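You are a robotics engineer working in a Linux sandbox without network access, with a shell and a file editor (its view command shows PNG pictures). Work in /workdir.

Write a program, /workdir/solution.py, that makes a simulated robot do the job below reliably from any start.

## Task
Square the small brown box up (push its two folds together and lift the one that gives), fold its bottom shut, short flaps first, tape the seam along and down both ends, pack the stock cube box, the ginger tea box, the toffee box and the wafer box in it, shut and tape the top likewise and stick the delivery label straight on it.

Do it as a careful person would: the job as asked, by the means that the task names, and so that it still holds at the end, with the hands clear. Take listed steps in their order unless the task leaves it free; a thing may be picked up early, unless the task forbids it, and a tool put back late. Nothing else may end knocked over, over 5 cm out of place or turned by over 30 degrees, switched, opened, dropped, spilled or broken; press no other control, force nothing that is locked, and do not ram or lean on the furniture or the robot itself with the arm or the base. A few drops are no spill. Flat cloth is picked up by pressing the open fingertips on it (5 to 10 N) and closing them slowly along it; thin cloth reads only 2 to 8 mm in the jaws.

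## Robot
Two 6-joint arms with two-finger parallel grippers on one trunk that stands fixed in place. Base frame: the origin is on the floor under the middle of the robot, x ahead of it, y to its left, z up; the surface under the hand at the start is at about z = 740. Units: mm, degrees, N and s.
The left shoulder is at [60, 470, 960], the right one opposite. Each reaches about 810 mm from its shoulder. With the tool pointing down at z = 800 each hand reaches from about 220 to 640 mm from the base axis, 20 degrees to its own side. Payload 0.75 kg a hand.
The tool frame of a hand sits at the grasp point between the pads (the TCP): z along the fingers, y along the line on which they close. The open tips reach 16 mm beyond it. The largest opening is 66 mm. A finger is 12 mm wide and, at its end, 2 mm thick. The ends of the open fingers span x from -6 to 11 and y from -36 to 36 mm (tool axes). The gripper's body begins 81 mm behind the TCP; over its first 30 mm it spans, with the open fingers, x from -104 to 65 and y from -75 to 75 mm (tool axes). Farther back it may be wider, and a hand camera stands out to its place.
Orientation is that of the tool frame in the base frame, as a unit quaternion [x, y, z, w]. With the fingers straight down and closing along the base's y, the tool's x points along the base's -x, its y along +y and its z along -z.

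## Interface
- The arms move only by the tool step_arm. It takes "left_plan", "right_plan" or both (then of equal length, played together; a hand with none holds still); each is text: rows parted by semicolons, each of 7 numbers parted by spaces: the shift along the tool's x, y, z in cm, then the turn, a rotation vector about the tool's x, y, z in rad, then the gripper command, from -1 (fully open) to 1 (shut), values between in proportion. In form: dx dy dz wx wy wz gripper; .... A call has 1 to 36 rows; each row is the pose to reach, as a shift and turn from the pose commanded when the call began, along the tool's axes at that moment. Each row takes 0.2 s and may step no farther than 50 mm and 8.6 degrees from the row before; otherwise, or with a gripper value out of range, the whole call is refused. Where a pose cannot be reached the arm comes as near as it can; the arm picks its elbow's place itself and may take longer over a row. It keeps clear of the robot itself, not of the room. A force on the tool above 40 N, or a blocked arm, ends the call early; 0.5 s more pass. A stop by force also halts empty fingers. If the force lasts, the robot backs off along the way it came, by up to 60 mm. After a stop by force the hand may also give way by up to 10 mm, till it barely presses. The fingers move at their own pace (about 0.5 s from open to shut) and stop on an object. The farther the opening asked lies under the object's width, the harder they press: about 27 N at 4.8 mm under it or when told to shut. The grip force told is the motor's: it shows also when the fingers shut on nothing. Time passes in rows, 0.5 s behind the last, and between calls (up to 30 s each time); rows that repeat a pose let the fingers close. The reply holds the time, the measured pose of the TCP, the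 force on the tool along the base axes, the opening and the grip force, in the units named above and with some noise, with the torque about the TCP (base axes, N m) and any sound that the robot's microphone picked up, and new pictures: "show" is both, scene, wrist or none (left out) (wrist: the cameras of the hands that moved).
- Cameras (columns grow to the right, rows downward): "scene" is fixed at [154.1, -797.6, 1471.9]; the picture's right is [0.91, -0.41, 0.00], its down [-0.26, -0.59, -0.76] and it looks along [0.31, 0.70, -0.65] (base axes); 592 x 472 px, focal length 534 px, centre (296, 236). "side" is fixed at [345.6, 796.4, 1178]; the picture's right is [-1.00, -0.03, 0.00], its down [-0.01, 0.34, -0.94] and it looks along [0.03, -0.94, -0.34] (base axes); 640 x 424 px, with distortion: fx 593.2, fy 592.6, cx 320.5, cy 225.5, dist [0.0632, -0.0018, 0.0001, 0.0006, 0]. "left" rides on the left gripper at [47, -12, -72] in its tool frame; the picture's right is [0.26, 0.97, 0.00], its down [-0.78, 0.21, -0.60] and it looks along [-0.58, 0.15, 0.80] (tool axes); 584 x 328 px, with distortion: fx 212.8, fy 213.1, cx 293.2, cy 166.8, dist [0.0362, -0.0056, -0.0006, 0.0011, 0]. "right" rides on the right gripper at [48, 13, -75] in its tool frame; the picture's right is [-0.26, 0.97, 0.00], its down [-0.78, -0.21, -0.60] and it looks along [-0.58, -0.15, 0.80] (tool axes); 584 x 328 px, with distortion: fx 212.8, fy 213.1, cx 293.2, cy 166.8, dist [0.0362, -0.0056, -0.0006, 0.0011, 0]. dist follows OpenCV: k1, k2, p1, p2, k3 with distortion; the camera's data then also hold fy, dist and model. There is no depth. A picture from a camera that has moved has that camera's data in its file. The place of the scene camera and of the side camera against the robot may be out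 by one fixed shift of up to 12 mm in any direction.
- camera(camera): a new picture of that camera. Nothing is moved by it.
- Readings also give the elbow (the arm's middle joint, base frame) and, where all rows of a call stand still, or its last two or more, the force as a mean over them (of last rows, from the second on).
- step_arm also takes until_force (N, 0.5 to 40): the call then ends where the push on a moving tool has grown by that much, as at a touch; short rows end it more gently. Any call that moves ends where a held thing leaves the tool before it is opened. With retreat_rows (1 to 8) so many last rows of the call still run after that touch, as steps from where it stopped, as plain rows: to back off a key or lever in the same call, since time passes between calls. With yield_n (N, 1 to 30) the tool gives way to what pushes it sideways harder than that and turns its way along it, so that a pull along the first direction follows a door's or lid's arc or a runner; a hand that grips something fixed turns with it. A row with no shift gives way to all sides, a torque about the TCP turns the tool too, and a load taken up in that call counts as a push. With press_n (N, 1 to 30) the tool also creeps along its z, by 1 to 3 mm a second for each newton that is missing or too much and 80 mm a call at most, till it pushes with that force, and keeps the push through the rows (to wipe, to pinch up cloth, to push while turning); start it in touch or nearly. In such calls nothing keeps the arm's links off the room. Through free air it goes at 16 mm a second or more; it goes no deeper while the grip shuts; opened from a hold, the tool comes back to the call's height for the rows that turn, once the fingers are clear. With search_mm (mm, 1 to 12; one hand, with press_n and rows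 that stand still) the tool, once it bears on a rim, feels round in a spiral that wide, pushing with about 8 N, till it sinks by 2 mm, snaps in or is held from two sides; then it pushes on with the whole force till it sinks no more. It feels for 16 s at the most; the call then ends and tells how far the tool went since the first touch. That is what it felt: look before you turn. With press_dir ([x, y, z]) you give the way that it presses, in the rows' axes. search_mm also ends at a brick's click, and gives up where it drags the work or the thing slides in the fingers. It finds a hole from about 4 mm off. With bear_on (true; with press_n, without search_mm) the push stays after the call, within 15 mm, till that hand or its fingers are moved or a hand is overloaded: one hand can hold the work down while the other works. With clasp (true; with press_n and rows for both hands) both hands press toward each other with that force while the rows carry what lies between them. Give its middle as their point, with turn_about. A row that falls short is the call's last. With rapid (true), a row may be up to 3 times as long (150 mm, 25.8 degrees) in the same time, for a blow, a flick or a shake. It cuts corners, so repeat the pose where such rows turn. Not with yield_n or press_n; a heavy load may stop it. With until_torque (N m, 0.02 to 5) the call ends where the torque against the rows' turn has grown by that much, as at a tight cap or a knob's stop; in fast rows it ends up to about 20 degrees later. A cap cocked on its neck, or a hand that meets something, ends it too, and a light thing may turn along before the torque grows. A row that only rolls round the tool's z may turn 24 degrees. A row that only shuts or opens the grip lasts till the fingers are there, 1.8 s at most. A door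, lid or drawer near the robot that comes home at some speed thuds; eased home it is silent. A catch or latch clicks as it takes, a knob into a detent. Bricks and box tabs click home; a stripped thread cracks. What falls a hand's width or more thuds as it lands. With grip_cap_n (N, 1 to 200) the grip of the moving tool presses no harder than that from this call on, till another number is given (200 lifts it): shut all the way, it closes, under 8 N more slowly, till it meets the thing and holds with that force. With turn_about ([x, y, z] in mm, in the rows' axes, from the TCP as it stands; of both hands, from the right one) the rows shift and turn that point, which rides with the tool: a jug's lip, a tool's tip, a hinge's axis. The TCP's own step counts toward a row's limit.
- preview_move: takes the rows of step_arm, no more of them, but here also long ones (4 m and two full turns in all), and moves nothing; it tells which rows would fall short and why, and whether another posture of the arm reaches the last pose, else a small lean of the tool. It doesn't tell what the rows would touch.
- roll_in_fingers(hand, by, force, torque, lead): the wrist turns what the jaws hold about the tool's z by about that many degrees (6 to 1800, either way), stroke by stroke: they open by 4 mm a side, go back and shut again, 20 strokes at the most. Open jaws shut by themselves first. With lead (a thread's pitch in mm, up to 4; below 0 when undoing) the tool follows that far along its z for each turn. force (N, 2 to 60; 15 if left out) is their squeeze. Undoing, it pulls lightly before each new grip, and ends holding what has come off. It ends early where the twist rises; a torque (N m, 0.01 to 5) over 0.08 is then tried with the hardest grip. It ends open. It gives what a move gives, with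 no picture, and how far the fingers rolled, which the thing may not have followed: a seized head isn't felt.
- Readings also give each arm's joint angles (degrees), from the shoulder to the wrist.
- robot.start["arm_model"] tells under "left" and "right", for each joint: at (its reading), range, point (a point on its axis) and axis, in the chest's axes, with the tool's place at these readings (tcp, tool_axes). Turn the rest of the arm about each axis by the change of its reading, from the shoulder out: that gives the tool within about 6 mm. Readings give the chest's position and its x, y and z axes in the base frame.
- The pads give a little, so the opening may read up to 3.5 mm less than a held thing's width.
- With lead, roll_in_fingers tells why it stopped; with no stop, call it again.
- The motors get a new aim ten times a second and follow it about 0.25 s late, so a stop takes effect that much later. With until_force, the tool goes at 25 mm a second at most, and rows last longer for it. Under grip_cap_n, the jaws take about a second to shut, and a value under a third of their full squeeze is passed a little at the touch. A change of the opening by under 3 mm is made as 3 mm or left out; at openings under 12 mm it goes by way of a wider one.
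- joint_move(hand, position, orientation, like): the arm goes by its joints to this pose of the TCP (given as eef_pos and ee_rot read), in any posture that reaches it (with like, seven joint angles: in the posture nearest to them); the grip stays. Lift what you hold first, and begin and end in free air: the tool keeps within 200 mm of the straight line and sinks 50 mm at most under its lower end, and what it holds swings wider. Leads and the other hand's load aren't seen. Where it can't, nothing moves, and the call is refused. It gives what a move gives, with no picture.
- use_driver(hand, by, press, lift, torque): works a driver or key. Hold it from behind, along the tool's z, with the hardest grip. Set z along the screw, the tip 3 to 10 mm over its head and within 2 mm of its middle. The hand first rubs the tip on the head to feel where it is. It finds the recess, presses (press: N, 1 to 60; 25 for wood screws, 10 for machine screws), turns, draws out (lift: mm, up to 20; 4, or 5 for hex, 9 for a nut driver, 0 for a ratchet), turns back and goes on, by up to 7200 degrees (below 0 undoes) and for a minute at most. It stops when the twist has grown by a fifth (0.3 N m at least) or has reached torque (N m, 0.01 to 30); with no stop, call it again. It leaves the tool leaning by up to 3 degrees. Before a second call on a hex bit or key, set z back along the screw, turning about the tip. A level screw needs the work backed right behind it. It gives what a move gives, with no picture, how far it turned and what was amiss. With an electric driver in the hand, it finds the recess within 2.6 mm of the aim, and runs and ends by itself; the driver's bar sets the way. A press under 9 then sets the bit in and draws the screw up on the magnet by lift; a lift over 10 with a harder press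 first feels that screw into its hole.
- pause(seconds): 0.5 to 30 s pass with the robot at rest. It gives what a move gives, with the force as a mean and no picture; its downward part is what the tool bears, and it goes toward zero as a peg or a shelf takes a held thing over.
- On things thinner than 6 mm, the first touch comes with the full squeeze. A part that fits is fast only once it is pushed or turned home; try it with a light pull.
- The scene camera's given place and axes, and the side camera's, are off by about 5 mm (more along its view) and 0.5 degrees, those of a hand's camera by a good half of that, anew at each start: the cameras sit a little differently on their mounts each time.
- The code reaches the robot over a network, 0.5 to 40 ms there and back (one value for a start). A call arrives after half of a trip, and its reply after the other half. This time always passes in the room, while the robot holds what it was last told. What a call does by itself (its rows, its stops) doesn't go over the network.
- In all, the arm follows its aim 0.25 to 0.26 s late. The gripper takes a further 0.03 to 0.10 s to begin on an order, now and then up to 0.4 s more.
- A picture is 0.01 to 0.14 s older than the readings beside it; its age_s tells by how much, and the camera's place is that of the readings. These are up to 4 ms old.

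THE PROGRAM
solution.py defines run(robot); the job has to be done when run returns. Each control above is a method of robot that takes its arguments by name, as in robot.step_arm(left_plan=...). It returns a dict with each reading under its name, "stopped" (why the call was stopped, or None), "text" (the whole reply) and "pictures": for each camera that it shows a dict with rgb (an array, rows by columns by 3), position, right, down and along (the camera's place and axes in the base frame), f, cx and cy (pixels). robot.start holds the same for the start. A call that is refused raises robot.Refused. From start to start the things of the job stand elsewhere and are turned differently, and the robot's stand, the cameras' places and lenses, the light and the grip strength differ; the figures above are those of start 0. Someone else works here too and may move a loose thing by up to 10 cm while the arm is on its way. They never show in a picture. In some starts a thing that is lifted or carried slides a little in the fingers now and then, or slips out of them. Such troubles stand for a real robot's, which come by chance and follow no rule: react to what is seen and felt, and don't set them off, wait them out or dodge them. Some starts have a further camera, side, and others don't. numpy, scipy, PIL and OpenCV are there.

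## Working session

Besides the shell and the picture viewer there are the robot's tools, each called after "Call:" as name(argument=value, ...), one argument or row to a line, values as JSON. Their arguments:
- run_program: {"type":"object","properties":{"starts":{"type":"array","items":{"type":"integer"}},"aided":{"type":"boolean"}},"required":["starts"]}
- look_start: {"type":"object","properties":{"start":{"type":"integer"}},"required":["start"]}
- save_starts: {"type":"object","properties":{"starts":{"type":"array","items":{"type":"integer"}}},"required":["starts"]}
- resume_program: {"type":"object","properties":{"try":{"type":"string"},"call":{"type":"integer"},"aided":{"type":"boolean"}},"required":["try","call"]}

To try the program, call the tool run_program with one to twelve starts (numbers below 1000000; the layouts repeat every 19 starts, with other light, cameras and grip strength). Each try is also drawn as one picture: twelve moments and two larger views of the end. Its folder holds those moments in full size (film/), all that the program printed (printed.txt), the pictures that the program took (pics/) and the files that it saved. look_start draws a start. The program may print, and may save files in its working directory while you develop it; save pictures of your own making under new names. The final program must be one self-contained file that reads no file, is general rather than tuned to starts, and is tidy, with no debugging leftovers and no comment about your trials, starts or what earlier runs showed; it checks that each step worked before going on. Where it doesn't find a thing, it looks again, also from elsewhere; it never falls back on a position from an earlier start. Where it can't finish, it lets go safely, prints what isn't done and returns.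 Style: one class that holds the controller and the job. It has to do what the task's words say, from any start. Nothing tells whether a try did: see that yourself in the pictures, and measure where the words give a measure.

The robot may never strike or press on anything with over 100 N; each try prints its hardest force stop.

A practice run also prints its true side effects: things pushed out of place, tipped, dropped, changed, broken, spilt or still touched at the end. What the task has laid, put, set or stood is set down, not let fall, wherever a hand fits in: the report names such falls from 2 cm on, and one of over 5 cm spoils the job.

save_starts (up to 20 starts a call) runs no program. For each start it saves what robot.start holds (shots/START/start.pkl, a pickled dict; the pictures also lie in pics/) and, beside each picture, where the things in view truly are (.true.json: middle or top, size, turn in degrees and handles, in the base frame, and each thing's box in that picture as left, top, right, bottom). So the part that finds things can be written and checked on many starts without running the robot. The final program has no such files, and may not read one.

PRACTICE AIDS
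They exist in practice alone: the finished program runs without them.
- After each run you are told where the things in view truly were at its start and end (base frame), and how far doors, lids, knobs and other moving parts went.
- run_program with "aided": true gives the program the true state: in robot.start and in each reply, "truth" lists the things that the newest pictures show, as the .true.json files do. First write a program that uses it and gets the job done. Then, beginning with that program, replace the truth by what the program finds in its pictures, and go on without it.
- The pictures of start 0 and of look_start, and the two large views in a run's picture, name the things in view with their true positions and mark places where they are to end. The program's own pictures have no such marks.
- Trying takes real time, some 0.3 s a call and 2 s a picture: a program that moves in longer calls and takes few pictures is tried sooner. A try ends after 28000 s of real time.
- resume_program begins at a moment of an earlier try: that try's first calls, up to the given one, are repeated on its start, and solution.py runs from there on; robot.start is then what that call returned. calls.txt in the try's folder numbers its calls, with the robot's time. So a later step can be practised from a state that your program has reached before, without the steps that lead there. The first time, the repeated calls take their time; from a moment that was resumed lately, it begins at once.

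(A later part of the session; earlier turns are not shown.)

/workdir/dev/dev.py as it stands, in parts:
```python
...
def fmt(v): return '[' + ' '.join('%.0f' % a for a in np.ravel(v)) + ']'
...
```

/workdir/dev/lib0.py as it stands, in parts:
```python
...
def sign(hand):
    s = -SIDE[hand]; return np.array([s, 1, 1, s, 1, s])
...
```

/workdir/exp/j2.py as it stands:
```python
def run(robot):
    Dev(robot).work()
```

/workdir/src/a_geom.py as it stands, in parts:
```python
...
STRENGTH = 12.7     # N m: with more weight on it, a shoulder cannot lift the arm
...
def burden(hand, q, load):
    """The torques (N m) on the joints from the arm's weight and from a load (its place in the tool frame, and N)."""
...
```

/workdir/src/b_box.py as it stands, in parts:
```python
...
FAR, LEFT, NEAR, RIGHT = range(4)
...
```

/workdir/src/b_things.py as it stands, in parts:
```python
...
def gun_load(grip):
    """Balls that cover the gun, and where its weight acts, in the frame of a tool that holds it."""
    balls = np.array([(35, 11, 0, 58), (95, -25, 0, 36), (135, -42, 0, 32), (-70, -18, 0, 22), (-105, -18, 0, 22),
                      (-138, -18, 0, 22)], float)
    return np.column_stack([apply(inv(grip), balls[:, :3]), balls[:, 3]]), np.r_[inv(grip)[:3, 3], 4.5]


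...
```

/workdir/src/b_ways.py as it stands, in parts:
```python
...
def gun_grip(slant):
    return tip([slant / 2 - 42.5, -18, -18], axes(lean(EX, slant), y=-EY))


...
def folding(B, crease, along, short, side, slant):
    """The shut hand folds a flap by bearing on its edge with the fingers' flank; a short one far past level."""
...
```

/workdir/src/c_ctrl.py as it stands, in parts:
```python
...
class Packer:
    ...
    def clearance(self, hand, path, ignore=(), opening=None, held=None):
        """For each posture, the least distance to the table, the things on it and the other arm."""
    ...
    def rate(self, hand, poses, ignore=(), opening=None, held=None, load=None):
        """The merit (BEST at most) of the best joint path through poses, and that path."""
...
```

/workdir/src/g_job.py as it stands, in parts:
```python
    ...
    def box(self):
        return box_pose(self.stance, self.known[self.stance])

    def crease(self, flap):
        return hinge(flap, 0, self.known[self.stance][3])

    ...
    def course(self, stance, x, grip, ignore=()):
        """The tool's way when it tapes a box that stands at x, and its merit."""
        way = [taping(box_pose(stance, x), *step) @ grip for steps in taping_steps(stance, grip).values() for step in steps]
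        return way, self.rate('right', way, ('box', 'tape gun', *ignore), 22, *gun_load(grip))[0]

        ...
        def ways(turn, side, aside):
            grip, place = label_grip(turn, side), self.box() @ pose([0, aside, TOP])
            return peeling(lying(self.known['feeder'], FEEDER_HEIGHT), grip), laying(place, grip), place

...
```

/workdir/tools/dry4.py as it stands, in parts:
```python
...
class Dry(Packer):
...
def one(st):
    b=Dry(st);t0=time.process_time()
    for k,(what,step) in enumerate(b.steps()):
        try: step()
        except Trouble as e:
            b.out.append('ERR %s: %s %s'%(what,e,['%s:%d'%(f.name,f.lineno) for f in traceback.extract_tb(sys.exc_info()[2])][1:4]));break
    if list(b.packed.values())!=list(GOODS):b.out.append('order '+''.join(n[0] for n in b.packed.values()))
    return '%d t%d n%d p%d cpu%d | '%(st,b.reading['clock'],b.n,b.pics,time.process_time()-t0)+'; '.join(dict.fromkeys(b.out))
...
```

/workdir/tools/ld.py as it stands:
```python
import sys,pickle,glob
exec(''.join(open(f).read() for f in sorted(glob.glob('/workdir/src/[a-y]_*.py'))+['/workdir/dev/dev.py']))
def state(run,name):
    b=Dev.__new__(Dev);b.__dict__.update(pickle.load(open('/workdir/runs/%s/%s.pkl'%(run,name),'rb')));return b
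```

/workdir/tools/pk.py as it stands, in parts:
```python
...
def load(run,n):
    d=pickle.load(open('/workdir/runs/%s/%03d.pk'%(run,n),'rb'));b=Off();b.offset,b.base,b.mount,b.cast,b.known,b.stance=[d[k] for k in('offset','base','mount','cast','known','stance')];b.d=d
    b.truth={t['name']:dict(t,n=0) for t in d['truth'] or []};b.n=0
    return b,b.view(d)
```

```bash
cd /workdir && cat src/e_find.py src/b_box.py; cat dev/dev.py; cat lg
```

```text
    # -------------------------------------------------------------- finding things

    def note(self, name, x):
        """Keeps what is known of a thing; the box is one thing in whichever stance."""
        self.known[name] = np.array(x, float)
        if name in STANCES:
            self.stance = name
        if name != 'label':
            self.solids['box' if name in STANCES else name] = THINGS[name]['solids'](self.known[name])

    def fit(self, views, name, guesses):
        """A thing's numbers as some views show them, and whether its outline matches them well."""
        model, spread = THINGS[name]['model'], np.array(THINGS[name]['spread'])
        x = self.search(views, model, guesses, np.r_[20, 20, 10, np.where(spread[3:] > 10, 24, 0)])
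        x, hits, sought, doubt = self.refine(views, model, x, spread)
        return x, hits.sum() > max(.5 * sought.sum(), 12) and doubt[:3].max() < 2

    def spot(self, views, name, low, high, headings, extras=()):
        """Guesses at a thing's numbers, from the patches of its colour between two corners of the table."""
        patches = self.blobs(views, THINGS[name]['look'], THINGS[name]['height'], low, high)
        return [np.r_[p, a, extras] for p in patches for a in headings]

    def see(self, hand, name, here=False, otherwise=None):
        """Finds a thing anew with a hand's camera: from where that is, if here, and else or then from elsewhere.

        For the box, otherwise gives the angles that some flaps have if they are not as they should be.
        """
        kind, before, views = THINGS[name], self.known[name], []
        x = before
        for attempt in range(4):
            if attempt or not here:
                if attempt > 1 and OTHER[hand] not in self.busy:
                    self.park(OTHER[hand])
                fan = 22 + 15 * attempt if name in BOX_HEIGHT else 180
                places = self.viewpoints(hand, np.r_[x[:2], kind['height']], np.add(kind['distance'], [0, 60 * attempt]),
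                                         np.add(kind['slant'], [0, 5 * attempt]),
                                         ('box' if name in (*STANCES, 'label') else name,),
                                         heading(x[:2] - SHOULDER[hand][:2]) + np.array([-fan, fan]))
                places = [q for q in places if all(apart(self.tool(hand, q), self.tool(hand, view['joints']))[1] > 35
                                                   for view in views)]
                if not places:
                    continue
                self.opening[hand] = OPEN
                self.travel(hand, min(places, key=lambda q: np.abs(q - self.wanted[hand]).sum()))
            views = views[-1:] + [self.picture(hand)]
            turns = (0, 45, 90, 135) if name in GOODS else before[2] + np.arange(-25, 335 if name in self.dropped else 26, 25)
            guesses = [before] + [guess for face in (range(3) if name in GOODS and attempt else [None])
                                  for guess in self.spot(views, name, before[:2] - 130 - 60 * attempt, before[:2] + 130 + 60 * attempt,
                                                         turns, before[3:] if face is None else face)]
            x, sure = self.fit(views, name, guesses + [with_flaps(guess, otherwise) for guess in guesses if otherwise])
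            if sure:
                self.note(name, x)
                return x
        raise Trouble('the %s is not to be seen' % ('box' if name in STANCES else name))

    def unmoved(self, hand, name):
        """Whether, seen from where a hand is, a thing still stands where it was found."""
        kind, before = THINGS[name], self.known[name]
        x, hits, sought, _ = self.refine([self.picture(hand)], kind['model'], before, np.minimum(kind['spread'], 4),
                                         widths=(16, 8, 4, 3))
        return hits[0] >= .3 * sought[0] - 3 and np.linalg.norm(x[:2] - before[:2]) < (16 if name in STANCES else 8)

    def adjust(self, views, x, widths):
        """Fits the flat carton's place and the errors of both arms and their cameras to views of the carton."""
        def model(x):
            for hand, errors in zip(SIDE, x[3:].reshape(2, 15)):
                self.offset[hand], self.base[hand] = np.radians(errors[:6]), errors[6:9]
                self.mount[hand] = shifted(MOUNT[hand], errors[9:12]) @ pose(R=cv2.Rodrigues(np.radians(errors[12:]))[0])
            return flat_model(x)
        spread = [1e4] * 3 + [.8, .8, .8, 3, 3, 3, 12, 5, 5, 5, 4, 4, .3, .3, .3] * 2
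        x, hits, sought, _ = self.refine(views, model, x, spread, np.r_[x[:3], np.zeros(30)], widths)
        model(x)
        return x, hits / np.maximum(sought, 1)

    def overview(self, shift):
        """Pictures of the whole table from both hands, high above it."""
        def above(hand, pitch):
            R = rot(EY, -pitch) @ rot(UP, -15 * SIDE[hand]) @ DOWN
            return pose([310 + 2 * pitch, 230 * SIDE[hand] - 100 + shift, 1110], R)
        views = []
        for hand in sorted(SIDE, key=lambda h: -self.arm_gap(h, self.postures(h, above(h, -5))[0])[0]):
            self.reach(hand, [above(hand, -5), above(hand, 15)])
        for pitch in (-5, 15):
            self.move({hand: [above(hand, pitch)] * 2 for hand in SIDE})
            views += [self.picture(hand) for hand in SIDE]
        return views

    def tour(self, hand, target, count=7):
        """Pictures of a point from postures that differ as much as they can."""
        places, chosen, views = self.viewpoints(hand, target, (200, 430), (0, 55), ('unseen',), count=1200), [self.wanted[hand]], []
        for _ in range(min(count, len(places))):
            chosen.append(places[np.linalg.norm((places[:, None] - chosen) * [2, 2, 2, 1, 1.5, .7], axis=2).min(1).argmax()])
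        chosen = chosen[1:]
        while chosen:
            self.travel(hand, chosen.pop(np.argmin([np.abs(q - self.wanted[hand]).sum() for q in chosen])))
            views.append(self.picture(hand))
        return views

    def table_edges(self, views):
        """How near to the robot and how far to the left the table top reaches."""
        grid, hidden = np.mgrid[150:700:5, -600:560:5, TABLE:TABLE + 1].reshape(3, -1).T, COLOURS.index('hidden')
        colours = np.array([map_coordinates(view['colours'], project(view, self.camera(view), grid).T[::-1], order=0, cval=hidden)
                            for view in views])
        top = grid[(colours == COLOURS.index('table')).sum(0) > .6 * (colours != hidden).sum(0)]
        return np.percentile(top[:, 0], 1), np.percentile(top[:, 1], 99)

    def survey(self):
        """Calibrates both arms on the flat carton's outline, and finds everything on the table."""
        self.solids['unseen'] = [block(pose(), [STAND, -800, 700], [900, 600, 830]), block(pose(), [640, -800, 700], [900, 600, 1050])]
        views = self.overview(self.random.uniform(-60, 60) if self.cast else 0)
        guesses = self.spot(views, 'flat', (120, -600), (680, 100), range(-135, -40, 30))
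        if not guesses:
            raise Trouble('the flat box is not to be seen')
        x = np.r_[self.search(views, flat_model, guesses, [24, 24, 12]), np.zeros(30)]
        x, _ = self.adjust(views, x, (40, 30, 20, 10, 5, 3))
        for hand in SIDE:
            self.park(OTHER[hand])
            views += self.tour(hand, apply(lying(x), [-60 * SIDE[hand], 0, 0]))
        x, shares = self.adjust(views, x, (30, 20, 10, 5, 3, 2, 2))
        if np.sort(shares)[2] < .45:
            raise Trouble('the pictures of the flat box do not agree')
        self.note('flat', x[:3])
        self.table = self.table_edges(views[:4])
        areas = {'tape gun': ((200, -850), (780, -200), (-30, 0, 30, 60)), 'feeder': ((380, -150), (780, 450), (-30, 0, 30)),
                 'leaflet': ((550, -750), (1100, 250), (-30, 0, 30)),
                 **{name: ((170, -220), (740, 480), (0, 45, 90, 135), 0) for name in GOODS}}
        for name, area in areas.items():
            guesses, model = self.spot(views[:4], name, *area), THINGS[name]['model']
            if not guesses and name != 'leaflet':
                raise Trouble('the %s is not to be seen' % name)
            if name == 'feeder':
                model = lambda x: {**THINGS['feeder']['model'](x), 'dark/white grey': [corners(feeder_solids(x)[0])]}
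            if guesses:
                rough = self.search(views[:4], model, guesses, np.r_[24, 24, 12, np.zeros(len(guesses[0]) - 3)])
                self.note(name, self.fit(views, name, [rough])[0])
        del self.solids['unseen']

# ------------------------------------------------------------------ the box

FAR, LEFT, NEAR, RIGHT = range(4)
OVER = pose(R=rot(EY, 180))
BOX_HEIGHT = {'inverted': 866.3, 'upright': 792.5}
TOP = 53.5
BENCH, FILLING = np.array([355., -130, -31]), np.array([370., -235, 0])
CREEP = np.array([0, -10, -5])      # how the light, empty box shifts while its short flaps pull it square


def hinge(side, angle=0.0, skew=0.0):
    """An upper flap in the frame of the standing box: x inward, y along its crease, z along the flap."""
    x, y, z = rot(UP, 90 * side) @ ([76.75, 0, 51] if side % 2 else [111.75, 0, 47])
    turn = 180 + 90 * side - (0 if side % 2 else skew)
    return pose([x + y * sin(skew), y * cos(skew), z], rot(UP, turn) @ rot(EY, angle))


def box_pose(stance, x):
    """The frame of the squared box: in its middle, x along the seam, z through the end that is worked on."""
    if stance == 'tube':
        return lying(x, TABLE + 1.75 + 76.75 * cos(x[3])) @ pose(R=axes(-EX, y=-UP))
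    return lying(x, BOX_HEIGHT[stance])


def box_solids(stance, x):
    """Walls and flaps of the squared box. x: its place and heading, its skew, and how far its flaps are folded."""
    B, solids = box_pose(stance, x), []
    for side in range(4):
        half = 110 if side % 2 else 74
        wall = B @ hinge(side, 0, x[3])
        below = (51 if side % 2 else 47) * 2 + (3 if stance == 'upright' else 76)
        solids.append(block(wall, [-1.75, -half - 1, -below], [1.75, half + 1, 0]))
        solids.append(block(wall @ pose(R=rot(EY, x[4 + side])), [-1.75, -half, 0], [1.75, half, 76]))
    return solids


def with_flaps(x, angles):
    return np.r_[x[:4], [angles.get(flap, x[4 + flap]) for flap in range(4)]]


def footprint(x, margin=0):
    return block(lying(x), [-114 - margin, -79 - margin, 0], [114 + margin, 79 + margin, 60])

import pickle, copy, os, sys, time, json, glob, traceback
np.set_printoptions(precision=1, suppress=True, linewidth=200)
BOX = 'small brown box'; GUN = 'red tape gun'
def fmt(v): return '[' + ' '.join('%.0f' % a for a in np.ravel(v)) + ']'
class Dev(Packer):
    """logging, truth and resume; every step stores the state so that resume=(try, k) goes on from step k"""
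    def __init__(self, robot, resume=None, last=99, once=False):
        self.n = 0; self.truth = {}; self.k = 0
        Packer.__init__(self, robot) if not resume else None
        if resume:
            self.adrift = set(); self.dropped = set(); self.setbacks = 0
            self.__dict__.update(pickle.load(open('/workdir/runs/%s/m%s.pkl' % resume, 'rb'))); self.robot = robot
        else:
            for t in robot.start.get('truth') or []: self.truth[t['name']] = dict(t, n=0)
        self.troubled = resume and str(resume[1]).startswith('T')
        self.first, self.last, self.once = self.k, last, once
    def log(self, *a):
        open('log.txt', 'a').write(' '.join(' '.join(map(str, a)).split()) + '\n')
    def steps(self):
        return Packer.steps(self)[self.first:self.last + 1]
    def attempt(self, what, step):
        names = [w for w, _ in Packer.steps(self)]
        if what in names:
            self.k = names.index(what)
            if not os.path.exists('m%d.pkl' % self.k): self.mark(self.k)
        def logged():
            try: step()
            except Exception as e:
                self.log('TROUBLE', self.n, what, repr(e)[:200], ['%s:%d' % (f.name, f.lineno) for f in traceback.extract_tb(sys.exc_info()[2])][1:]); raise
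        ok = Packer.attempt(self, what, logged)
        if not ok:
            self.snap('scene'); self.mark('T%d' % self.n)
            if self.once: raise StopIteration
        return ok
    def work(self):
        if self.troubled: self.attempt('let go', self.let_go)
        try: Packer.work(self); self.k += 1; self.mark(self.k)
        except StopIteration: pass
    def where(self):
        f, out = sys._getframe(2), []
        while f and f.f_code.co_name != 'logged':
            if f.f_code.co_name not in ('play', 'call', 'both', '<listcomp>', '_run_module_as_main', '_run_code', '<module>') and f.f_lineno < Dev.__init__.__code__.co_firstlineno: out.append((f.f_code.co_name, f.f_lineno))
            f = f.f_back
        return '/'.join(n for n, _ in out[::-1]) + (':%d' % out[min(1, len(out) - 1)][1] if out else '')
    def call(self, control, **a):
        self.n += 1
        r = Packer.call(self, control, **a); moved = []
        for t in r.get('truth') or []:
            old = self.truth.get(t['name'], {}); ref = old.get('ref')
            if 'yaw' in t and (t['name'] == BOX or not t['name'].startswith(BOX)):
                now = np.r_[t['centre'], t['yaw'], t['tilt']]
                if ref is not None and np.abs(now - ref).max() > 1.5: moved.append(t['name']); ref = now
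                if ref is None: ref = now
            self.truth[t['name']] = dict(t, n=self.n, ref=ref)
        if control == 'step_arm': self.tell(self.where(), [h[0] for h in SIDE if h + '_plan' in a], moved)
        elif control != 'camera': self.tell(self.where(), a.get('hand', 'r')[0], moved)
        else:
            if moved: self.tell('camera', '', moved)
            self.shot = r['pictures'][a['camera']]
            pickle.dump(dict(p=self.shot, cam=a['camera'], q={h: self.joints(h) for h in SIDE}, truth=r.get('truth'), offset=self.offset, base=self.base, mount=self.mount, cast=self.cast, known=self.known, stance=self.stance, where=self.where(), width={h: self.reading[h + '_width'] for h in SIDE}), open('%03d.pk' % self.n, 'wb'))
        for line in r['text'].split('\n'):
            k = line.split(':')[0]
            if not (k.startswith(('left_', 'right_', 'chest', 'clock', 'taken', 'stops so far')) or 'allow a turn' in k): self.log('  >', self.n, line[:250])
        return r
    def rows(self, hand, path):
        pickle.dump((self.n + 1, hand, np.array(path), self.joints(hand)), open('paths.pkl', 'ab'))
        return Packer.rows(self, hand, path)
    def mark(self, name):
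        d = {k: v for k, v in self.__dict__.items() if k not in ('robot', 'shot')}
        d['reading'] = {k: v for k, v in self.reading.items() if k != 'pictures'}
        pickle.dump(d, open('m%s.pkl' % name, 'wb')); self.log('MARK', name, 'call', self.n, 't=%.0f' % self.reading['clock'])
    def snap(self, cam):
        self.call('camera', camera=cam)
    def refine(self, *a, **k):
        r = Packer.refine(self, *a, **k)
        self.log('  fit', self.n, self.where(), np.round(r[0][:8], 1), 'hits', fmt(r[1]), 'of', fmt(r[2]), 'doubt %.1f' % r[3][:3].max())
        return r
    def see(self, hand, name, *a, **k):
        x = Packer.see(self, hand, name, *a, **k); t = self.true_x(name)
        self.log('  SAW', name, fmt(x), '' if t is None else 'error ' + fmt(np.r_[x[:2] - t[:2], wrap(x[2] - t[2], 180)]))
        return x
    def true_x(self, name):
        try:
            if name == 'flat': F = true_flat({n: t for n, t in self.truth.items() if t['n'] >= self.n - 1}); return np.r_[apply(F, [185, 0, 0])[:2], heading(F[:, 0])]
            if name in STANCES:
                T = self.true_box(2); return np.r_[T[:2, 3], self.truth[BOX]['yaw'] + (90 if name == 'tube' else 0)]
            t = self.truth[{'tape gun': GUN, 'feeder': 'delivery label', 'label': 'delivery label'}.get(name, name)]
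            return np.r_[t['centre'][:2], t['yaw'] + (90 if name in ('feeder', 'label') else 0)]
        except Exception: return None
    def tell(self, tag, hands='lr', things=()):
        r = self.reading; s = '%d %s t=%.0f' % (self.n, tag, r['clock'])
        for h in SIDE:
            if h[0] in hands: s += ' | %s %s e%s F%s w%.1f' % (h[0].upper(), fmt(self.at(h)[:3, 3]), fmt(self.at(h)[:3, 3] - self.aim(h)[:3, 3]), fmt(r[h + '_contact_force']), r[h + '_width']) + (' g%.0f' % r[h + '_grasp_force'] if 'jaws' in tag else '')
        ang = {''.join(w[0] for w in n.split()[3:]): t['now'] for n, t in sorted(self.truth.items()) if 'now' in t and t['n'] == self.n}
        old = self.__dict__.setdefault('ang', {}); ang = {k: v for k, v in ang.items() if abs(v - old.get(k, 0)) > 1.5}; old.update(ang)
        s += ' | ' + ' '.join('%s %.0f' % a for a in ang.items() if a[0] not in ('bw', 'rw') or 'lw' not in ang)
        for n in things:
            t = self.truth[n]; s += ' | %s %s y%d t%d' % (n[:5], fmt(t['centre']), t['yaw'], t['tilt'])
            if n == GUN and 'roll' in tag: s = s[:s.rindex('|') + 2] + gunpose(self)
        if 'roll' in tag: s += ' box %s' % (fmt(apply(inv(self.box()), self.true_box()[:3, 3])))
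        self.log(s)
    def true_box(self, fresh=1):
        """origin in the middle, X left->right, Y to the top flaps, Z front->back"""
        M = {'front': (0, 0, -76.75), 'back': (0, 0, 76.75), 'left': (-111.75, 0, 0), 'right': (111.75, 0, 0)}; A = []; P = []
        last = max(t['n'] for n, t in self.truth.items() if n.startswith(BOX))
        for n, t in self.truth.items():
            w = n.split()[3:]
            if not n.startswith(BOX) or t['n'] < last - fresh + 1 or w == ['inside']: continue
            if not w: A.append(M['front']); P.append(t['centre'])
            elif w[1] == 'wall': A.append(M[w[0]]); P.append(t['centre'])
            else: A.append(np.add(M[w[0]], [0, (51 if w[0] in ('front', 'back') else 47) * (1 if w[1] == 'top' else -1), 0])); P.append(t['pivot'])
        A, P = np.array(A, float), np.array(P, float)
        R = Rotation.align_vectors(P - P.mean(0), A - A.mean(0))[0].as_matrix()
        return pose(P.mean(0) - R @ A.mean(0), R)
def gunpose(b):
    t = b.truth[GUN]; c = np.array(t['centre'], float); h = np.array(t['handles'], float).ravel()[:3] - c; Bi = inv(b.box())
    h = Bi[:3, :3] @ h; phi = math.degrees(math.atan2(h[2], -h[0])) + 11; zz = cos(t['tilt']); r = apply(Bi, c) + Rotation.align_vectors([unit(h), [0, -1, zz]], [unit([-88, -18, 0]), UP], weights=[10, 1])[0].apply(ROLLER)
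    return 'phi %.0f t%.0f roller %s fk %s' % (phi, t['tilt'], fmt(r), fmt(apply(Bi @ b.at('right') @ inv(b.grip), ROLLER)))
def true_flat(T):
    loc = {'': (110, 0), ' left wall': (75, 0), ' back wall': (260, 0), ' right wall': (295, 0), ' left top flap': (75, 85), ' left bottom flap': (75, -85), ' right top flap': (295, 85), ' right bottom flap': (295, -85), ' front top flap': (110, 88.7), ' front bottom flap': (110, -88.7), ' back top flap': (260, 88.7), ' back bottom flap': (260, -88.7)}
    A = np.array([v for k, v in loc.items() if BOX + k in T]); B = np.array([T[BOX + k]['centre'][:2] for k in loc if BOX + k in T]); assert len(A) > 1
    a = A - A.mean(0); b = B - B.mean(0); R = rot(UP, math.degrees(math.atan2((a[:, 0] * b[:, 1] - a[:, 1] * b[:, 0]).sum(), (a * b).sum())))
    return pose(np.r_[B.mean(0) - R[:2, :2] @ A.mean(0), 740], R)
#!/bin/bash
# lg run from to [regex to drop]
awk -v a=$2 -v b=$3 '{n=($1=="fit"||$1==">"||$1=="TROUBLE")?$2:($1!~/^[0-9]+$/)?m:$1; m=n; if(n+0>=a&&n+0<=b)print}' /workdir/runs/$1/log.txt | grep -Ev "${4:-travel.*\| *$}" | sed -E 's/ t=[0-9]+//; s/\/move//; s/^([0-9]+ |fit [0-9]+ )([a-z_]+\/)*([a-z_]+\/[a-z_]+:)/\1\3/; s/ w66.0| w65.9| w66.1| w0.0| w0.1//g; s/ \| *$//; s/ \|//g; s/-0([] ])/0\1/g; s/; the commanded.*//; s/a move ended early: //'
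```

```bash
cd /workdir && cat tools/dry4.py; grep -E "MARK|TROUBLE" runs/078_start25/log.txt runs/078_start28/log.txt runs/078_start29/log.txt | cut -c1-260
```

```text
# dry4.py starts...: the whole job, kinematic only
import sys,os
os.environ['OMP_NUM_THREADS']=os.environ['OPENBLAS_NUM_THREADS']='1'
exec(open('/workdir/tools/ld.py').read())
LAY=pickle.load(open('/workdir/tools/layouts.pkl','rb'))
class Dry(Packer):
    def __init__(s,st):
        class R:
            class Refused(Exception):pass
            start=pickle.load(open('/workdir/shots/%d/start.pkl'%st,'rb'))
        Packer.__init__(s,R);s.st=st;s.out=[];s.n=0;s.pics=0
    def call(s,control,**a):
        r=dict(s.reading);r['text']='clock';r['stopped']=None;n=0;s.n+=1;s.heard='rip snap'
        for h in SIDE:
            r[h+'_joint angles']=np.insert(np.degrees(s.wanted[h]),2,0)
            if h+'_plan' in a:
                f=sys._getframe(4);r[h+'_width']=s.opening[h] or (f.f_locals['width'] if f.f_code.co_name=='take' else r[h+'_width'] if h in s.holding else 2.4)
                A=np.array([[0]*7]+[[float(v) for v in x.split()] for x in a[h+'_plan'].split(';')]);n=len(A)
                Rr=Rotation.from_rotvec(A[:,3:6]);d=np.linalg.norm(np.diff(A[:,:3],axis=0),axis=1).max()*10;t=np.degrees((Rr[:-1].inv()*Rr[1:]).magnitude()).max()
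                if d>50 or t>8.6: s.out.append('STEP %s %.0f %.1f %s'%(h,d,t,f.f_code.co_name))
        r['clock']+=.2*n+.3;s.reading=r;return r
    def play(s,paths,**o):
        for h,p in paths.items():
            if not len(p):continue
            if len(paths)==1:
                g=s.arm_gap(h,np.array(p)).min()
                if g<float(os.environ.get('G',-9)):s.out.append('ARMS %s %.0f'%(s.caller(),g))
            ig=('box','table','arm',sys._getframe(2).f_locals.get('name'),sys._getframe(3).f_locals.get('name'));c=s.clearance(h,np.array(p),ig,max(s.opening[h],s.reading[h+'_width']*(h in s.holding))).min()
            if c<0 and not s.caller().startswith('peel'):s.out.append('HIT %s %s %.0f'%(s.caller(),min((n for n in s.solids if n not in ig),key=lambda n:s.clearance(h,np.array(p),[m for m in s.solids if m!=n]+['table','arm']).min())[:6],c))
        return Packer.play(s,paths,**o)
    def caller(s):
        f=sys._getframe(2)
        while f.f_code.co_name in('move','together','both','reach','travel','jaws','settle'):f=f.f_back
        return '%s:%d'%(f.f_code.co_name,f.f_lineno)
    def survey(s):
        for n,x in LAY[s.st].items(): s.note(n,x)
        s.table={9:(250,490),0:(245,435),16:(300,335),18:(245,400),2:(215,395),6:(222,390),13:(210,340),15:(210,400)}.get(s.st,(210,440))
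    def picture(s,h):
        s.pics+=1;return dict(hand=h,joints=s.joints(h))
    def spot(s,v,name,*a,**k):return [s.known[name]]
    def fit(s,views,name,guesses):return s.known[name],True
    def taped(s,end,looks=3):
        try:Packer.taped(s,end)
        except KeyError:return sys._getframe(1).f_code.co_name!='turn_over'
    def sliding(s,*a):
        if len(a)==3 and sys._getframe(3).f_code.co_name!='fold_in':s.out.append('slide-'+sys._getframe(3).f_code.co_name)
        return Packer.sliding(s,*a)
    def log(s,*a):pass
    def search(s,v,m,g,st):return g[0]
    def cover(s,*a):return 0
    def unmoved(s,*a):s.pics+=1;return True
    def see_gun(s):s.pics+=1
    def reach(s,hand,poses,ignore=(),*a):
        m,p=s.rate(hand,poses,ignore,*a)
        if m<float(os.environ.get('M',5)):s.out.append('%s %s m%.0f'%(s.caller(),hand[0],m)+('(e%.0f c%.0f)'%(s.ease(p),s.clearance(hand,p,(*ignore,'arm'),*a).min()) if p is not None else ''))
        Packer.reach(s,hand,poses,ignore,*a)
    def shift_goods(s,name,*a):
        ok=Packer.shift_goods(s,name,*a);sys._getframe(1).f_code.co_name!='next_goods' and s.out.append('%s->%s'%(name[:3],ok and fmt(s.known[name][:2])));return ok
    def take(s,h,name,*a):
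        o=Packer.take(s,h,name,*a)
        if (o[:2]!=[15,76] if name=='tape gun' else o[1] or abs(o[0])>24):s.out.append('%s %s%s'%(h[0],name[:3],o))
        return o
    def choose_places(s):
        p=Packer.choose_places(s)
        if np.abs(s.bench-BENCH).max():s.out.append('bench '+fmt(s.bench))
        if np.abs(s.filling-FILLING).max():s.out.append('fill '+fmt(s.filling))
    def choose_drag(s):
        a,p=Packer.choose_drag(s)
        if p.any():s.after=dragged(s.known['flat'],a,p);s.out.append('drag %d %s->%s'%(a,fmt(p[:2]),fmt(s.after)))
        return a,p
    def see(s,h,name,*a,**k):
        if name=='flat' and hasattr(s,'after'):s.note('flat',s.after)
        return Packer.see(s,h,name,*a,**k)
    def pressing(s,*a):return 22
    def bear(s,h,f):s.move({h:shifted(s.aim(h),-10*UP)});return 10
    def travel(s,h,g):
        t=s.reading['clock'];c=time.process_time();Packer.travel(s,h,g)
        if s.load[h][:3].any() and os.environ.get('T'):s.out.append('gun %.0fs cpu%.1f'%(s.reading['clock']-t,time.process_time()-c))
if os.path.exists('/workdir/tools/dry_more.py'):exec(open('/workdir/tools/dry_more.py').read())
def one(st):
    b=Dry(st);t0=time.process_time()
    for k,(what,step) in enumerate(b.steps()):
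        try: step()
        except Trouble as e:
            b.out.append('ERR %s: %s %s'%(what,e,['%s:%d'%(f.name,f.lineno) for f in traceback.extract_tb(sys.exc_info()[2])][1:4]));break
    if list(b.packed.values())!=list(GOODS):b.out.append('order '+''.join(n[0] for n in b.packed.values()))
    return '%d t%d n%d p%d cpu%d | '%(st,b.reading['clock'],b.n,b.pics,time.process_time()-t0)+'; '.join(dict.fromkeys(b.out))
if __name__=='__main__':
    import multiprocessing as mp
    with mp.Pool(os.cpu_count()) as P:
        for r in P.imap(one,[int(a) for a in sys.argv[1:]] or range(19)):print(r,flush=True)
runs/078_start25/log.txt:MARK 0 call 0 t=0
runs/078_start25/log.txt:MARK 1 call 46 t=129
runs/078_start25/log.txt:MARK 2 call 106 t=261
runs/078_start25/log.txt:MARK 3 call 117 t=293
runs/078_start25/log.txt:MARK 4 call 204 t=571
runs/078_start25/log.txt:MARK 5 call 234 t=655
runs/078_start25/log.txt:MARK 6 call 275 t=767
runs/078_start25/log.txt:MARK 7 call 313 t=851
runs/078_start25/log.txt:MARK 8 call 348 t=925
runs/078_start25/log.txt:MARK 9 call 384 t=1000
runs/078_start25/log.txt:TROUBLE 490 shut and tape the top Trouble('the right hand cannot get at its work') ['seal:1852', 'tape:1796', 'take_gun:1762', 'reach:1003']
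runs/078_start25/log.txt:MARK T491 call 491 t=1322
runs/078_start25/log.txt:TROUBLE 518 shut and tape the top Trouble('the right hand cannot get at its work') ['seal:1852', 'tape:1796', 'take_gun:1762', 'reach:1003']
runs/078_start25/log.txt:MARK T519 call 519 t=1388
runs/078_start25/log.txt:TROUBLE 546 shut and tape the top Trouble('the right hand cannot get at its work') ['seal:1852', 'tape:1796', 'take_gun:1762', 'reach:1003']
runs/078_start25/log.txt:MARK T547 call 547 t=1453
runs/078_start25/log.txt:TROUBLE 574 shut and tape the top Trouble('the right hand cannot get at its work') ['seal:1852', 'tape:1796', 'take_gun:1762', 'reach:1003']
runs/078_start25/log.txt:MARK T575 call 575 t=1516
runs/078_start25/log.txt:TROUBLE 602 shut and tape the top Trouble('the right hand cannot get at its work') ['seal:1852', 'tape:1796', 'take_gun:1762', 'reach:1003']
runs/078_start25/log.txt:MARK T603 call 603 t=1580
runs/078_start25/log.txt:MARK 10 call 612 t=1602
runs/078_start28/log.txt:MARK 0 call 0 t=0
runs/078_start28/log.txt:MARK 1 call 46 t=127
runs/078_start28/log.txt:MARK 2 call 86 t=218
runs/078_start28/log.txt:MARK 3 call 97 t=251
runs/078_start28/log.txt:TROUBLE 125 shut and tape its bottom Trouble('the right hand cannot get at its work') ['seal:1851', 'shut:1698', 'fold:1650', 'reach:1003']
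runs/078_start28/log.txt:MARK T126 call 126 t=321
runs/078_start28/log.txt:TROUBLE 132 shut and tape its bottom Trouble('the right hand cannot get at its work') ['seal:1851', 'shut:1698', 'fold:1650', 'reach:1003']
runs/078_start28/log.txt:MARK T133 call 133 t=337
runs/078_start28/log.txt:TROUBLE 138 shut and tape its bottom Trouble('the right hand cannot get at its work') ['seal:1851', 'shut:1698', 'fold:1650', 'reach:1003']
runs/078_start28/log.txt:MARK T139 call 139 t=344
runs/078_start28/log.txt:TROUBLE 144 shut and tape its bottom Trouble('the right hand cannot get at its work') ['seal:1851', 'shut:1698', 'fold:1650', 'reach:1003']
runs/078_start28/log.txt:MARK T145 call 145 t=351
runs/078_start28/log.txt:TROUBLE 150 shut and tape its bottom Trouble('the right hand cannot get at its work') ['seal:1851', 'shut:1698', 'fold:1650', 'reach:1003']
runs/078_start28/log.txt:MARK T151 call 151 t=358
runs/078_start28/log.txt:MARK 4 call 154 t=362
runs/078_start29/log.txt:MARK 0 call 0 t=0
runs/078_start29/log.txt:MARK 1 call 49 t=141
runs/078_start29/log.txt:MARK 2 call 76 t=218
runs/078_start29/log.txt:MARK 3 call 86 t=249
runs/078_start29/log.txt:TROUBLE 144 shut and tape its bottom Trouble('a move was stopped in row 32 (right hand): the held thing left the tool; the commanded pose is now the measured one') ['seal:1852', 'tape:1798', 'put_back:1331', 'put:1312', 'reach:1006', '
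runs/078_start29/log.txt:MARK T145 call 145 t=436
runs/078_start29/log.txt:TROUBLE 163 shut and tape its bottom Trouble('the right hand cannot get at its work') ['seal:1852', 'tape:1796', 'take_gun:1753', 'find_gun:1743', 'take:1293', 'plan:1289', 'reach:1003']
runs/078_start29/log.txt:MARK T164 call 164 t=481
runs/078_start29/log.txt:TROUBLE 177 shut and tape its bottom Trouble('the right hand cannot get at its work') ['seal:1852', 'tape:1796', 'take_gun:1753', 'find_gun:1743', 'take:1293', 'plan:1289', 'reach:1003']
runs/078_start29/log.txt:MARK T178 call 178 t=520
runs/078_start29/log.txt:TROUBLE 190 shut and tape its bottom Trouble('the right hand cannot get at its work') ['seal:1852', 'tape:1796', 'take_gun:1753', 'find_gun:1743', 'take:1293', 'plan:1289', 'reach:1003']
runs/078_start29/log.txt:MARK T191 call 191 t=552
runs/078_start29/log.txt:TROUBLE 203 shut and tape its bottom Trouble('the right hand cannot get at its work') ['seal:1852', 'tape:1796', 'take_gun:1753', 'find_gun:1743', 'take:1293', 'plan:1289', 'reach:1003']
runs/078_start29/log.txt:MARK T204 call 204 t=583
runs/078_start29/log.txt:MARK 4 call 208 t=596
```

```bash
cd /workdir && cat > tools/st.py <<'E'
# exec this; state('078_start25','T491') gives a Dry in that state; why(b,hand,poses,ignore,...) tells what limits the merit
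exec(open('/workdir/tools/dry4.py').read().split("def one(")[0])
def state(run,k):
    b=Dry(int(run.split('start')[1])%19); b.__dict__.update(pickle.load(open('/workdir/runs/%s/m%s.pkl'%(run,k),'rb'))); return b
def why(b,hand,poses,ignore=(),opening=None,held=None,load=None):
    out=[]
    for p in b.ways(hand,poses):
        sp=STRENGTH-burden(hand,p,b.load[hand] if load is None else load)[:,1].max()
        lo,hi=np.degrees(p-JOINT_LOW).min(0),np.degrees(JOINT_HIGH-p).min(0)
        names=[n for n in list(b.solids)+['table'] if n not in ignore]
        cl={n:b.clearance(hand,p,[m for m in list(b.solids)+['table','arm'] if m!=n],opening,held) for n in names};n=min(cl,key=lambda n:cl[n].min())
        out.append('q4%+d lo q%d %.0f hi q%d %.0f elbow %.0f wrist %.0f spare %.1f room %s %.1f at %d/%d'%(np.sign(p[0,4]),lo.argmin(),lo.min(),hi.argmin(),hi.min(),np.degrees(p[:,2].min()-.4),np.degrees(np.abs(p[:,4]).min()+.05),sp,n,cl[n].min(),cl[n].argmin(),len(p)))
    return '%.0f: '%b.rate(hand,poses,ignore,opening,held,load)[0]+' || '.join(out)
E
cat > /tmp/a.py <<'E'
exec(open('tools/st.py').read())
b=state('078_start25','T491');print(np.degrees(b.offset['right']),b.base['right'],b.bench,b.known['upright'])
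for x in (b.known['upright'],b.bench):
  for g in (b.grip,gun_grip(15),gun_grip(11),gun_grip(7)):
    print(fmt(x[:3]),fmt(g[:3,3]),why(b,'right',b.course('upright',x,g)[0],('box','tape gun'),22,*gun_load(g)))
b=state('078_start28','T126');print(np.degrees(b.offset['right']),b.base['right'],b.bench,b.known['inverted'])
for al in (-55,-40,-25):
 for side in (1,-1):
  for sl in (0,8,-8,16,-16):
    print(al,side,sl,why(b,'right',folding(b.box(),b.crease(RIGHT),al,False,side,sl),('box',),0))
E
python3 /tmp/a.py; sed -n 1,212p src/a_geom.py | grep -n -A3 "JOINT_LOW\b" | head -20
```

```text
[-0.1  0.8 -0.5 -0.7 -0.2 -3.5] [10.1  1.2  3.5] [ 355. -130.  -34.] [ 376.6 -124.6  -25.9   -0.2   89.5   88.6   89.8   88.3]
[377 -125 -26] [-42 -18 -4] -174: q4-1 lo q4 28 hi q1 8 elbow 40 wrist 32 spare -0.3 room leaflet -26.9 at 3/59
[377 -125 -26] [-42 -18 -3] -173: q4-1 lo q4 28 hi q1 8 elbow 41 wrist 32 spare -0.3 room leaflet -26.9 at 3/57
[377 -125 -26] [-43 -18 -3] -167: q4-1 lo q4 30 hi q1 10 elbow 45 wrist 38 spare -0.2 room leaflet -26.9 at 3/56
[377 -125 -26] [-43 -18 -2] -161: q4-1 lo q4 31 hi q1 11 elbow 49 wrist 37 spare -0.1 room leaflet -26.9 at 3/54
[355 -130 -34] [-42 -18 -4] 18: q4-1 lo q4 30 hi q1 20 elbow 65 wrist 28 spare 1.1 room stand 9.0 at 46/57
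[355 -130 -34] [-42 -18 -3] 18: q4-1 lo q4 30 hi q1 20 elbow 65 wrist 28 spare 1.1 room stand 9.2 at 46/57
[355 -130 -34] [-43 -18 -3] 18: q4-1 lo q4 31 hi q1 20 elbow 68 wrist 35 spare 1.2 room stand 7.9 at 44/55
[355 -130 -34] [-43 -18 -2] 17: q4-1 lo q4 31 hi q1 21 elbow 71 wrist 40 spare 1.3 room stand 6.4 at 41/52
[ 0.2  0.4 -1.   1.  -3.4 -4. ] [-7.1  0.2  1. ] [ 365. -130.  -37.] [ 333.7 -106.   -33.6    2.3   85.    40.6   84.6   -1.5]
-55 1 0 -999: 
-55 1 8 -999: 
-55 1 -8 -999: 
-55 1 16 -999: 
-55 1 -16 -999: 
-55 -1 0 -999: 
-55 -1 8 -999: 
-55 -1 -8 -999: 
-55 -1 16 -999: 
-55 -1 -16 -999: 
-40 1 0 -999: 
-40 1 8 -999: 
-40 1 -8 -999: 
-40 1 16 -999: 
-40 1 -16 -999: 
-40 -1 0 -999: 
-40 -1 8 -999: 
-40 -1 -8 -999: 
-40 -1 16 -999: 
-40 -1 -16 -999: 
-25 1 0 -999: 
-25 1 8 -999: 
-25 1 -8 -999: 
-25 1 16 -999: 
-25 1 -16 -999: 
-25 -1 0 -999: 
-25 -1 8 -999: 
-25 -1 -8 -999: 
-25 -1 16 -999: 
-25 -1 -16 -999: 
133:JOINT_LOW = np.radians([-172, -100, 6, -172, -102, -175])
134-JOINT_HIGH = np.radians([172, 67, 172, 172, 122, 175])
135-JOINT_AXIS = (2, 1, 1, 0, 1, 0)
136-JOINT_SIGN = {h: np.array([-s, 1, 1, -s, 1, -s]) for h, s in SIDE.items()}
```

```bash
cd /workdir && ./lg 078_start29 118 165 'travel.*\| *$|fit ' | cut -c1-200; ./lg 078_start25 455 491 'travel.*\| *$|fit ' | cut -c1-170
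```

```text
118 shut/fold:1652 R [383 -156 938] e[3 1 10] F[1 2 8] bbf 90 btf -2 fbf 30 lbf 90 lw 90 rbf 90 small [396 -41 866] y148 t90
120 seal/shut:1704 L [343 -92 934] e[6 -8 39] F[1 -1 20] w65.5 fbf 90 ftf 5
121 seal/shut:1706 R [351 -208 1023] e[1 0 -5] F[0 0 -4] btf 1 ftf 2 small [394 -45 866] y148 t90
SAW inverted [352 -102 -32 0 90 91 90 91] error [-1 8 0]
SAW tape gun [427 -493 3] error [4 4 0]
SAW tape gun [427 -492 3] error [4 5 0]
129 take_gun/take:1298 R [385 -513 808] e[-2 -1 1] F[1 0 2] w43.5
130 take/settle:1299 R [385 -511 806] e[-2 2 -2] F[1 0 1] w43.5
132 take_gun/take:1301 R [384 -512 764] e[-3 0 -2] F[1 -1 2] w43.5
133 take/jaws:1302 R [384 -512 763] e[-3 0 -2] F[0 1 10] w21.8 g33
134 tape/take_gun:1761 R [412 -584 886] e[2 1 -1] F[0 0 -7] w21.8 red t [455 -582 891] y14 t79
135 reach/travel:1006 R [575 -424 1126] e[2 0 -9] F[6 -2 -4] w21.8 red t [568 -403 1159] y62 t59
136 reach/travel:1006 R [468 -309 1147] e[3 0 -7] F[6 1 -3] w21.8 red t [462 -310 1100] y100 t94
137 reach/travel:1006 R [493 -297 1149] e[0 -1 -7] F[-5 0 -6] w21.8 red t [483 -293 1103] y106 t92
138 reach/travel:1006 R [614 -258 1008] e[-1 0 -6] F[-6 0 -4] w21.8 red t [592 -256 969] y142 t93
140 reach/travel:1006 R [471 -342 1119] e[1 1 -5] F[5 1 -4] w21.8 red t [460 -348 1073] y105 t86
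141 reach/travel:1006 R [565 -471 1183] e[1 0 -8] F[-5 2 -6] w21.8 red t [559 -433 1180] y83 t77
142 reach/travel:1006 R [544 -685 1124] e[11 -25 64] F[0 -1 -1] fbf 89
> 142 heard: thud
> 142 stopped in row 32 (right hand): the held thing left the tool
143 travel/anchor:987 L [345 -91 933] e[8 -7 38] F[2 -3 20] w65.5 fbf 90
TROUBLE 144 shut and tape its bottom Trouble('a move was stopped in row 32 (right hand): the held thing left the tool
MARK T145 call 145
146 let_go:1948 L [339 -51 1002] e[0 1 -2] F[1 -4 -3] w65.5 bbf 53 fbf 53 lbf 87 rbf 87 small [396 -41 866] y147 t90
147 let_go/jaws:1942 R [544 -685 1124] e[0 0 1] F[2 -2 0] w65.5 g0
SAW inverted [353 -96 -32 -1 90 90 89 90] error [0 9 1]
153 seal/shut:1704 L [339 -78 932] e[4 -7 37] F[0 0 16] w65.7 fbf 90 lbf 90 rbf 90
SAW inverted [352 -98 -33 0 90 90 90 90] error [-1 7 0]
SAW tape gun [829 -589 -7] error [270 -156 90]
TROUBLE 163 shut and tape its bottom Trouble('the right hand cannot get at its work') ['seal:1852', 'tape:1796', 'take_gun:1753', 'find_gun:1743', 'take:1293', 'plan:1289', 'reach:1003']
MARK T164 call 164
165 let_go:1948 L [334 -40 999] e[0 -1 -4] F[2 -3 -3] w65.5 fbf 53 lbf 88 small [393 -36 866] y146 t90
SAW upright [384 -134 -25 -1 68 -6 67 -8] error [15 4 1]
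459 shut/fold_in:1678 R [382 -175 875] e[1 0 1] F[2 0 4] w65.3
460 shut/fold_in:1679 R [380 -174 835] e[3 0 0] F[3 5 2] w65.5 ltf 91 rtf 97 small [392 -64 792] y-26 t90 stock [333 -70 762] y154 t0 ginge [424 -116 767] y-24 t0 toffe [
461 shut/fold_in:1680 L [389 -54 933] e[-1 0 -3] F[-1 0 1]
462 shut/fold_in:1681 L [367 -110 912] e[2 0 10] F[-6 10 8] ftf 36
463 shut/fold_in:1682 R [340 -156 950] e[1 0 -6] F[0 -1 -3] ltf 86 rtf 85 stock [333 -72 762] y153 t0 wafer [389 -194 766] y-26 t0
464 shut/fold_in:1683 L [360 -125 899] e[0 -3 12] F[-4 4 6] w65.8 ftf 50 rtf 87
465 shut/fold_in:1685 L [374 -93 972] e[0 0 -4] F[0 -1 -2] ftf 38 small [393 -59 792] y-27 t90 stock [334 -65 762] y153 t0 ginge [425 -111 767] y-24 t0 toffe [298 -142 76
466 shut/fold_in:1686 L [343 97 1003] e[-1 -1 -3] F[3 -3 -1]
SAW upright [374 -124 -27 -1 85 40 85 -8] error [15 4 0]
471 shut/fold:1651 R [378 -230 929] e[0 1 0] F[1 1 2]
472 shut/fold:1652 R [409 -171 860] e[2 2 6] F[-1 1 7] btf 90 ltf 90 rtf 90 ginge [427 -110 767] y-23 t0 toffe [300 -141 763] y154 t0 wafer [392 -186 766] y-26 t0
474 seal/shut:1704 L [360 -111 861] e[6 -10 40] F[-1 0 19] ftf 90
475 seal/shut:1706 R [381 -225 950] e[1 2 -4] F[4 4 0]
SAW upright [377 -125 -26 0 89 89 90 88] error [16 2 0]
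SAW tape gun [404 -581 25] error [13 -2 0]
SAW tape gun [403 -580 25] error [12 -1 0]
484 take_gun/take:1298 R [373 -615 807] e[0 -1 0] F[1 -1 1] w43.7
485 take/settle:1299 R [373 -615 807] e[0 -1 -1] F[1 -1 2] w43.7
487 take_gun/take:1301 R [373 -615 765] e[0 -1 0] F[2 0 2] w43.7
488 take/jaws:1302 R [373 -615 765] e[0 -1 -1] F[2 1 2] w22.1 g21 red t [392 -581 769] y26 t0
489 tape/take_gun:1761 R [356 -651 824] e[-1 0 -1] F[-2 4 1] w23.0 red t [392 -640 825] y-14 t51
490 tape/take_gun:1761 R [355 -662 883] e[-2 1 -5] F[0 2 -7] w23.0 red t [390 -652 886] y-11 t70
TROUBLE 490 shut and tape the top Trouble('the right hand cannot get at its work') ['seal:1852', 'tape:1796', 'take_gun:1762', 'reach:1003']
MARK T491 call 491
```

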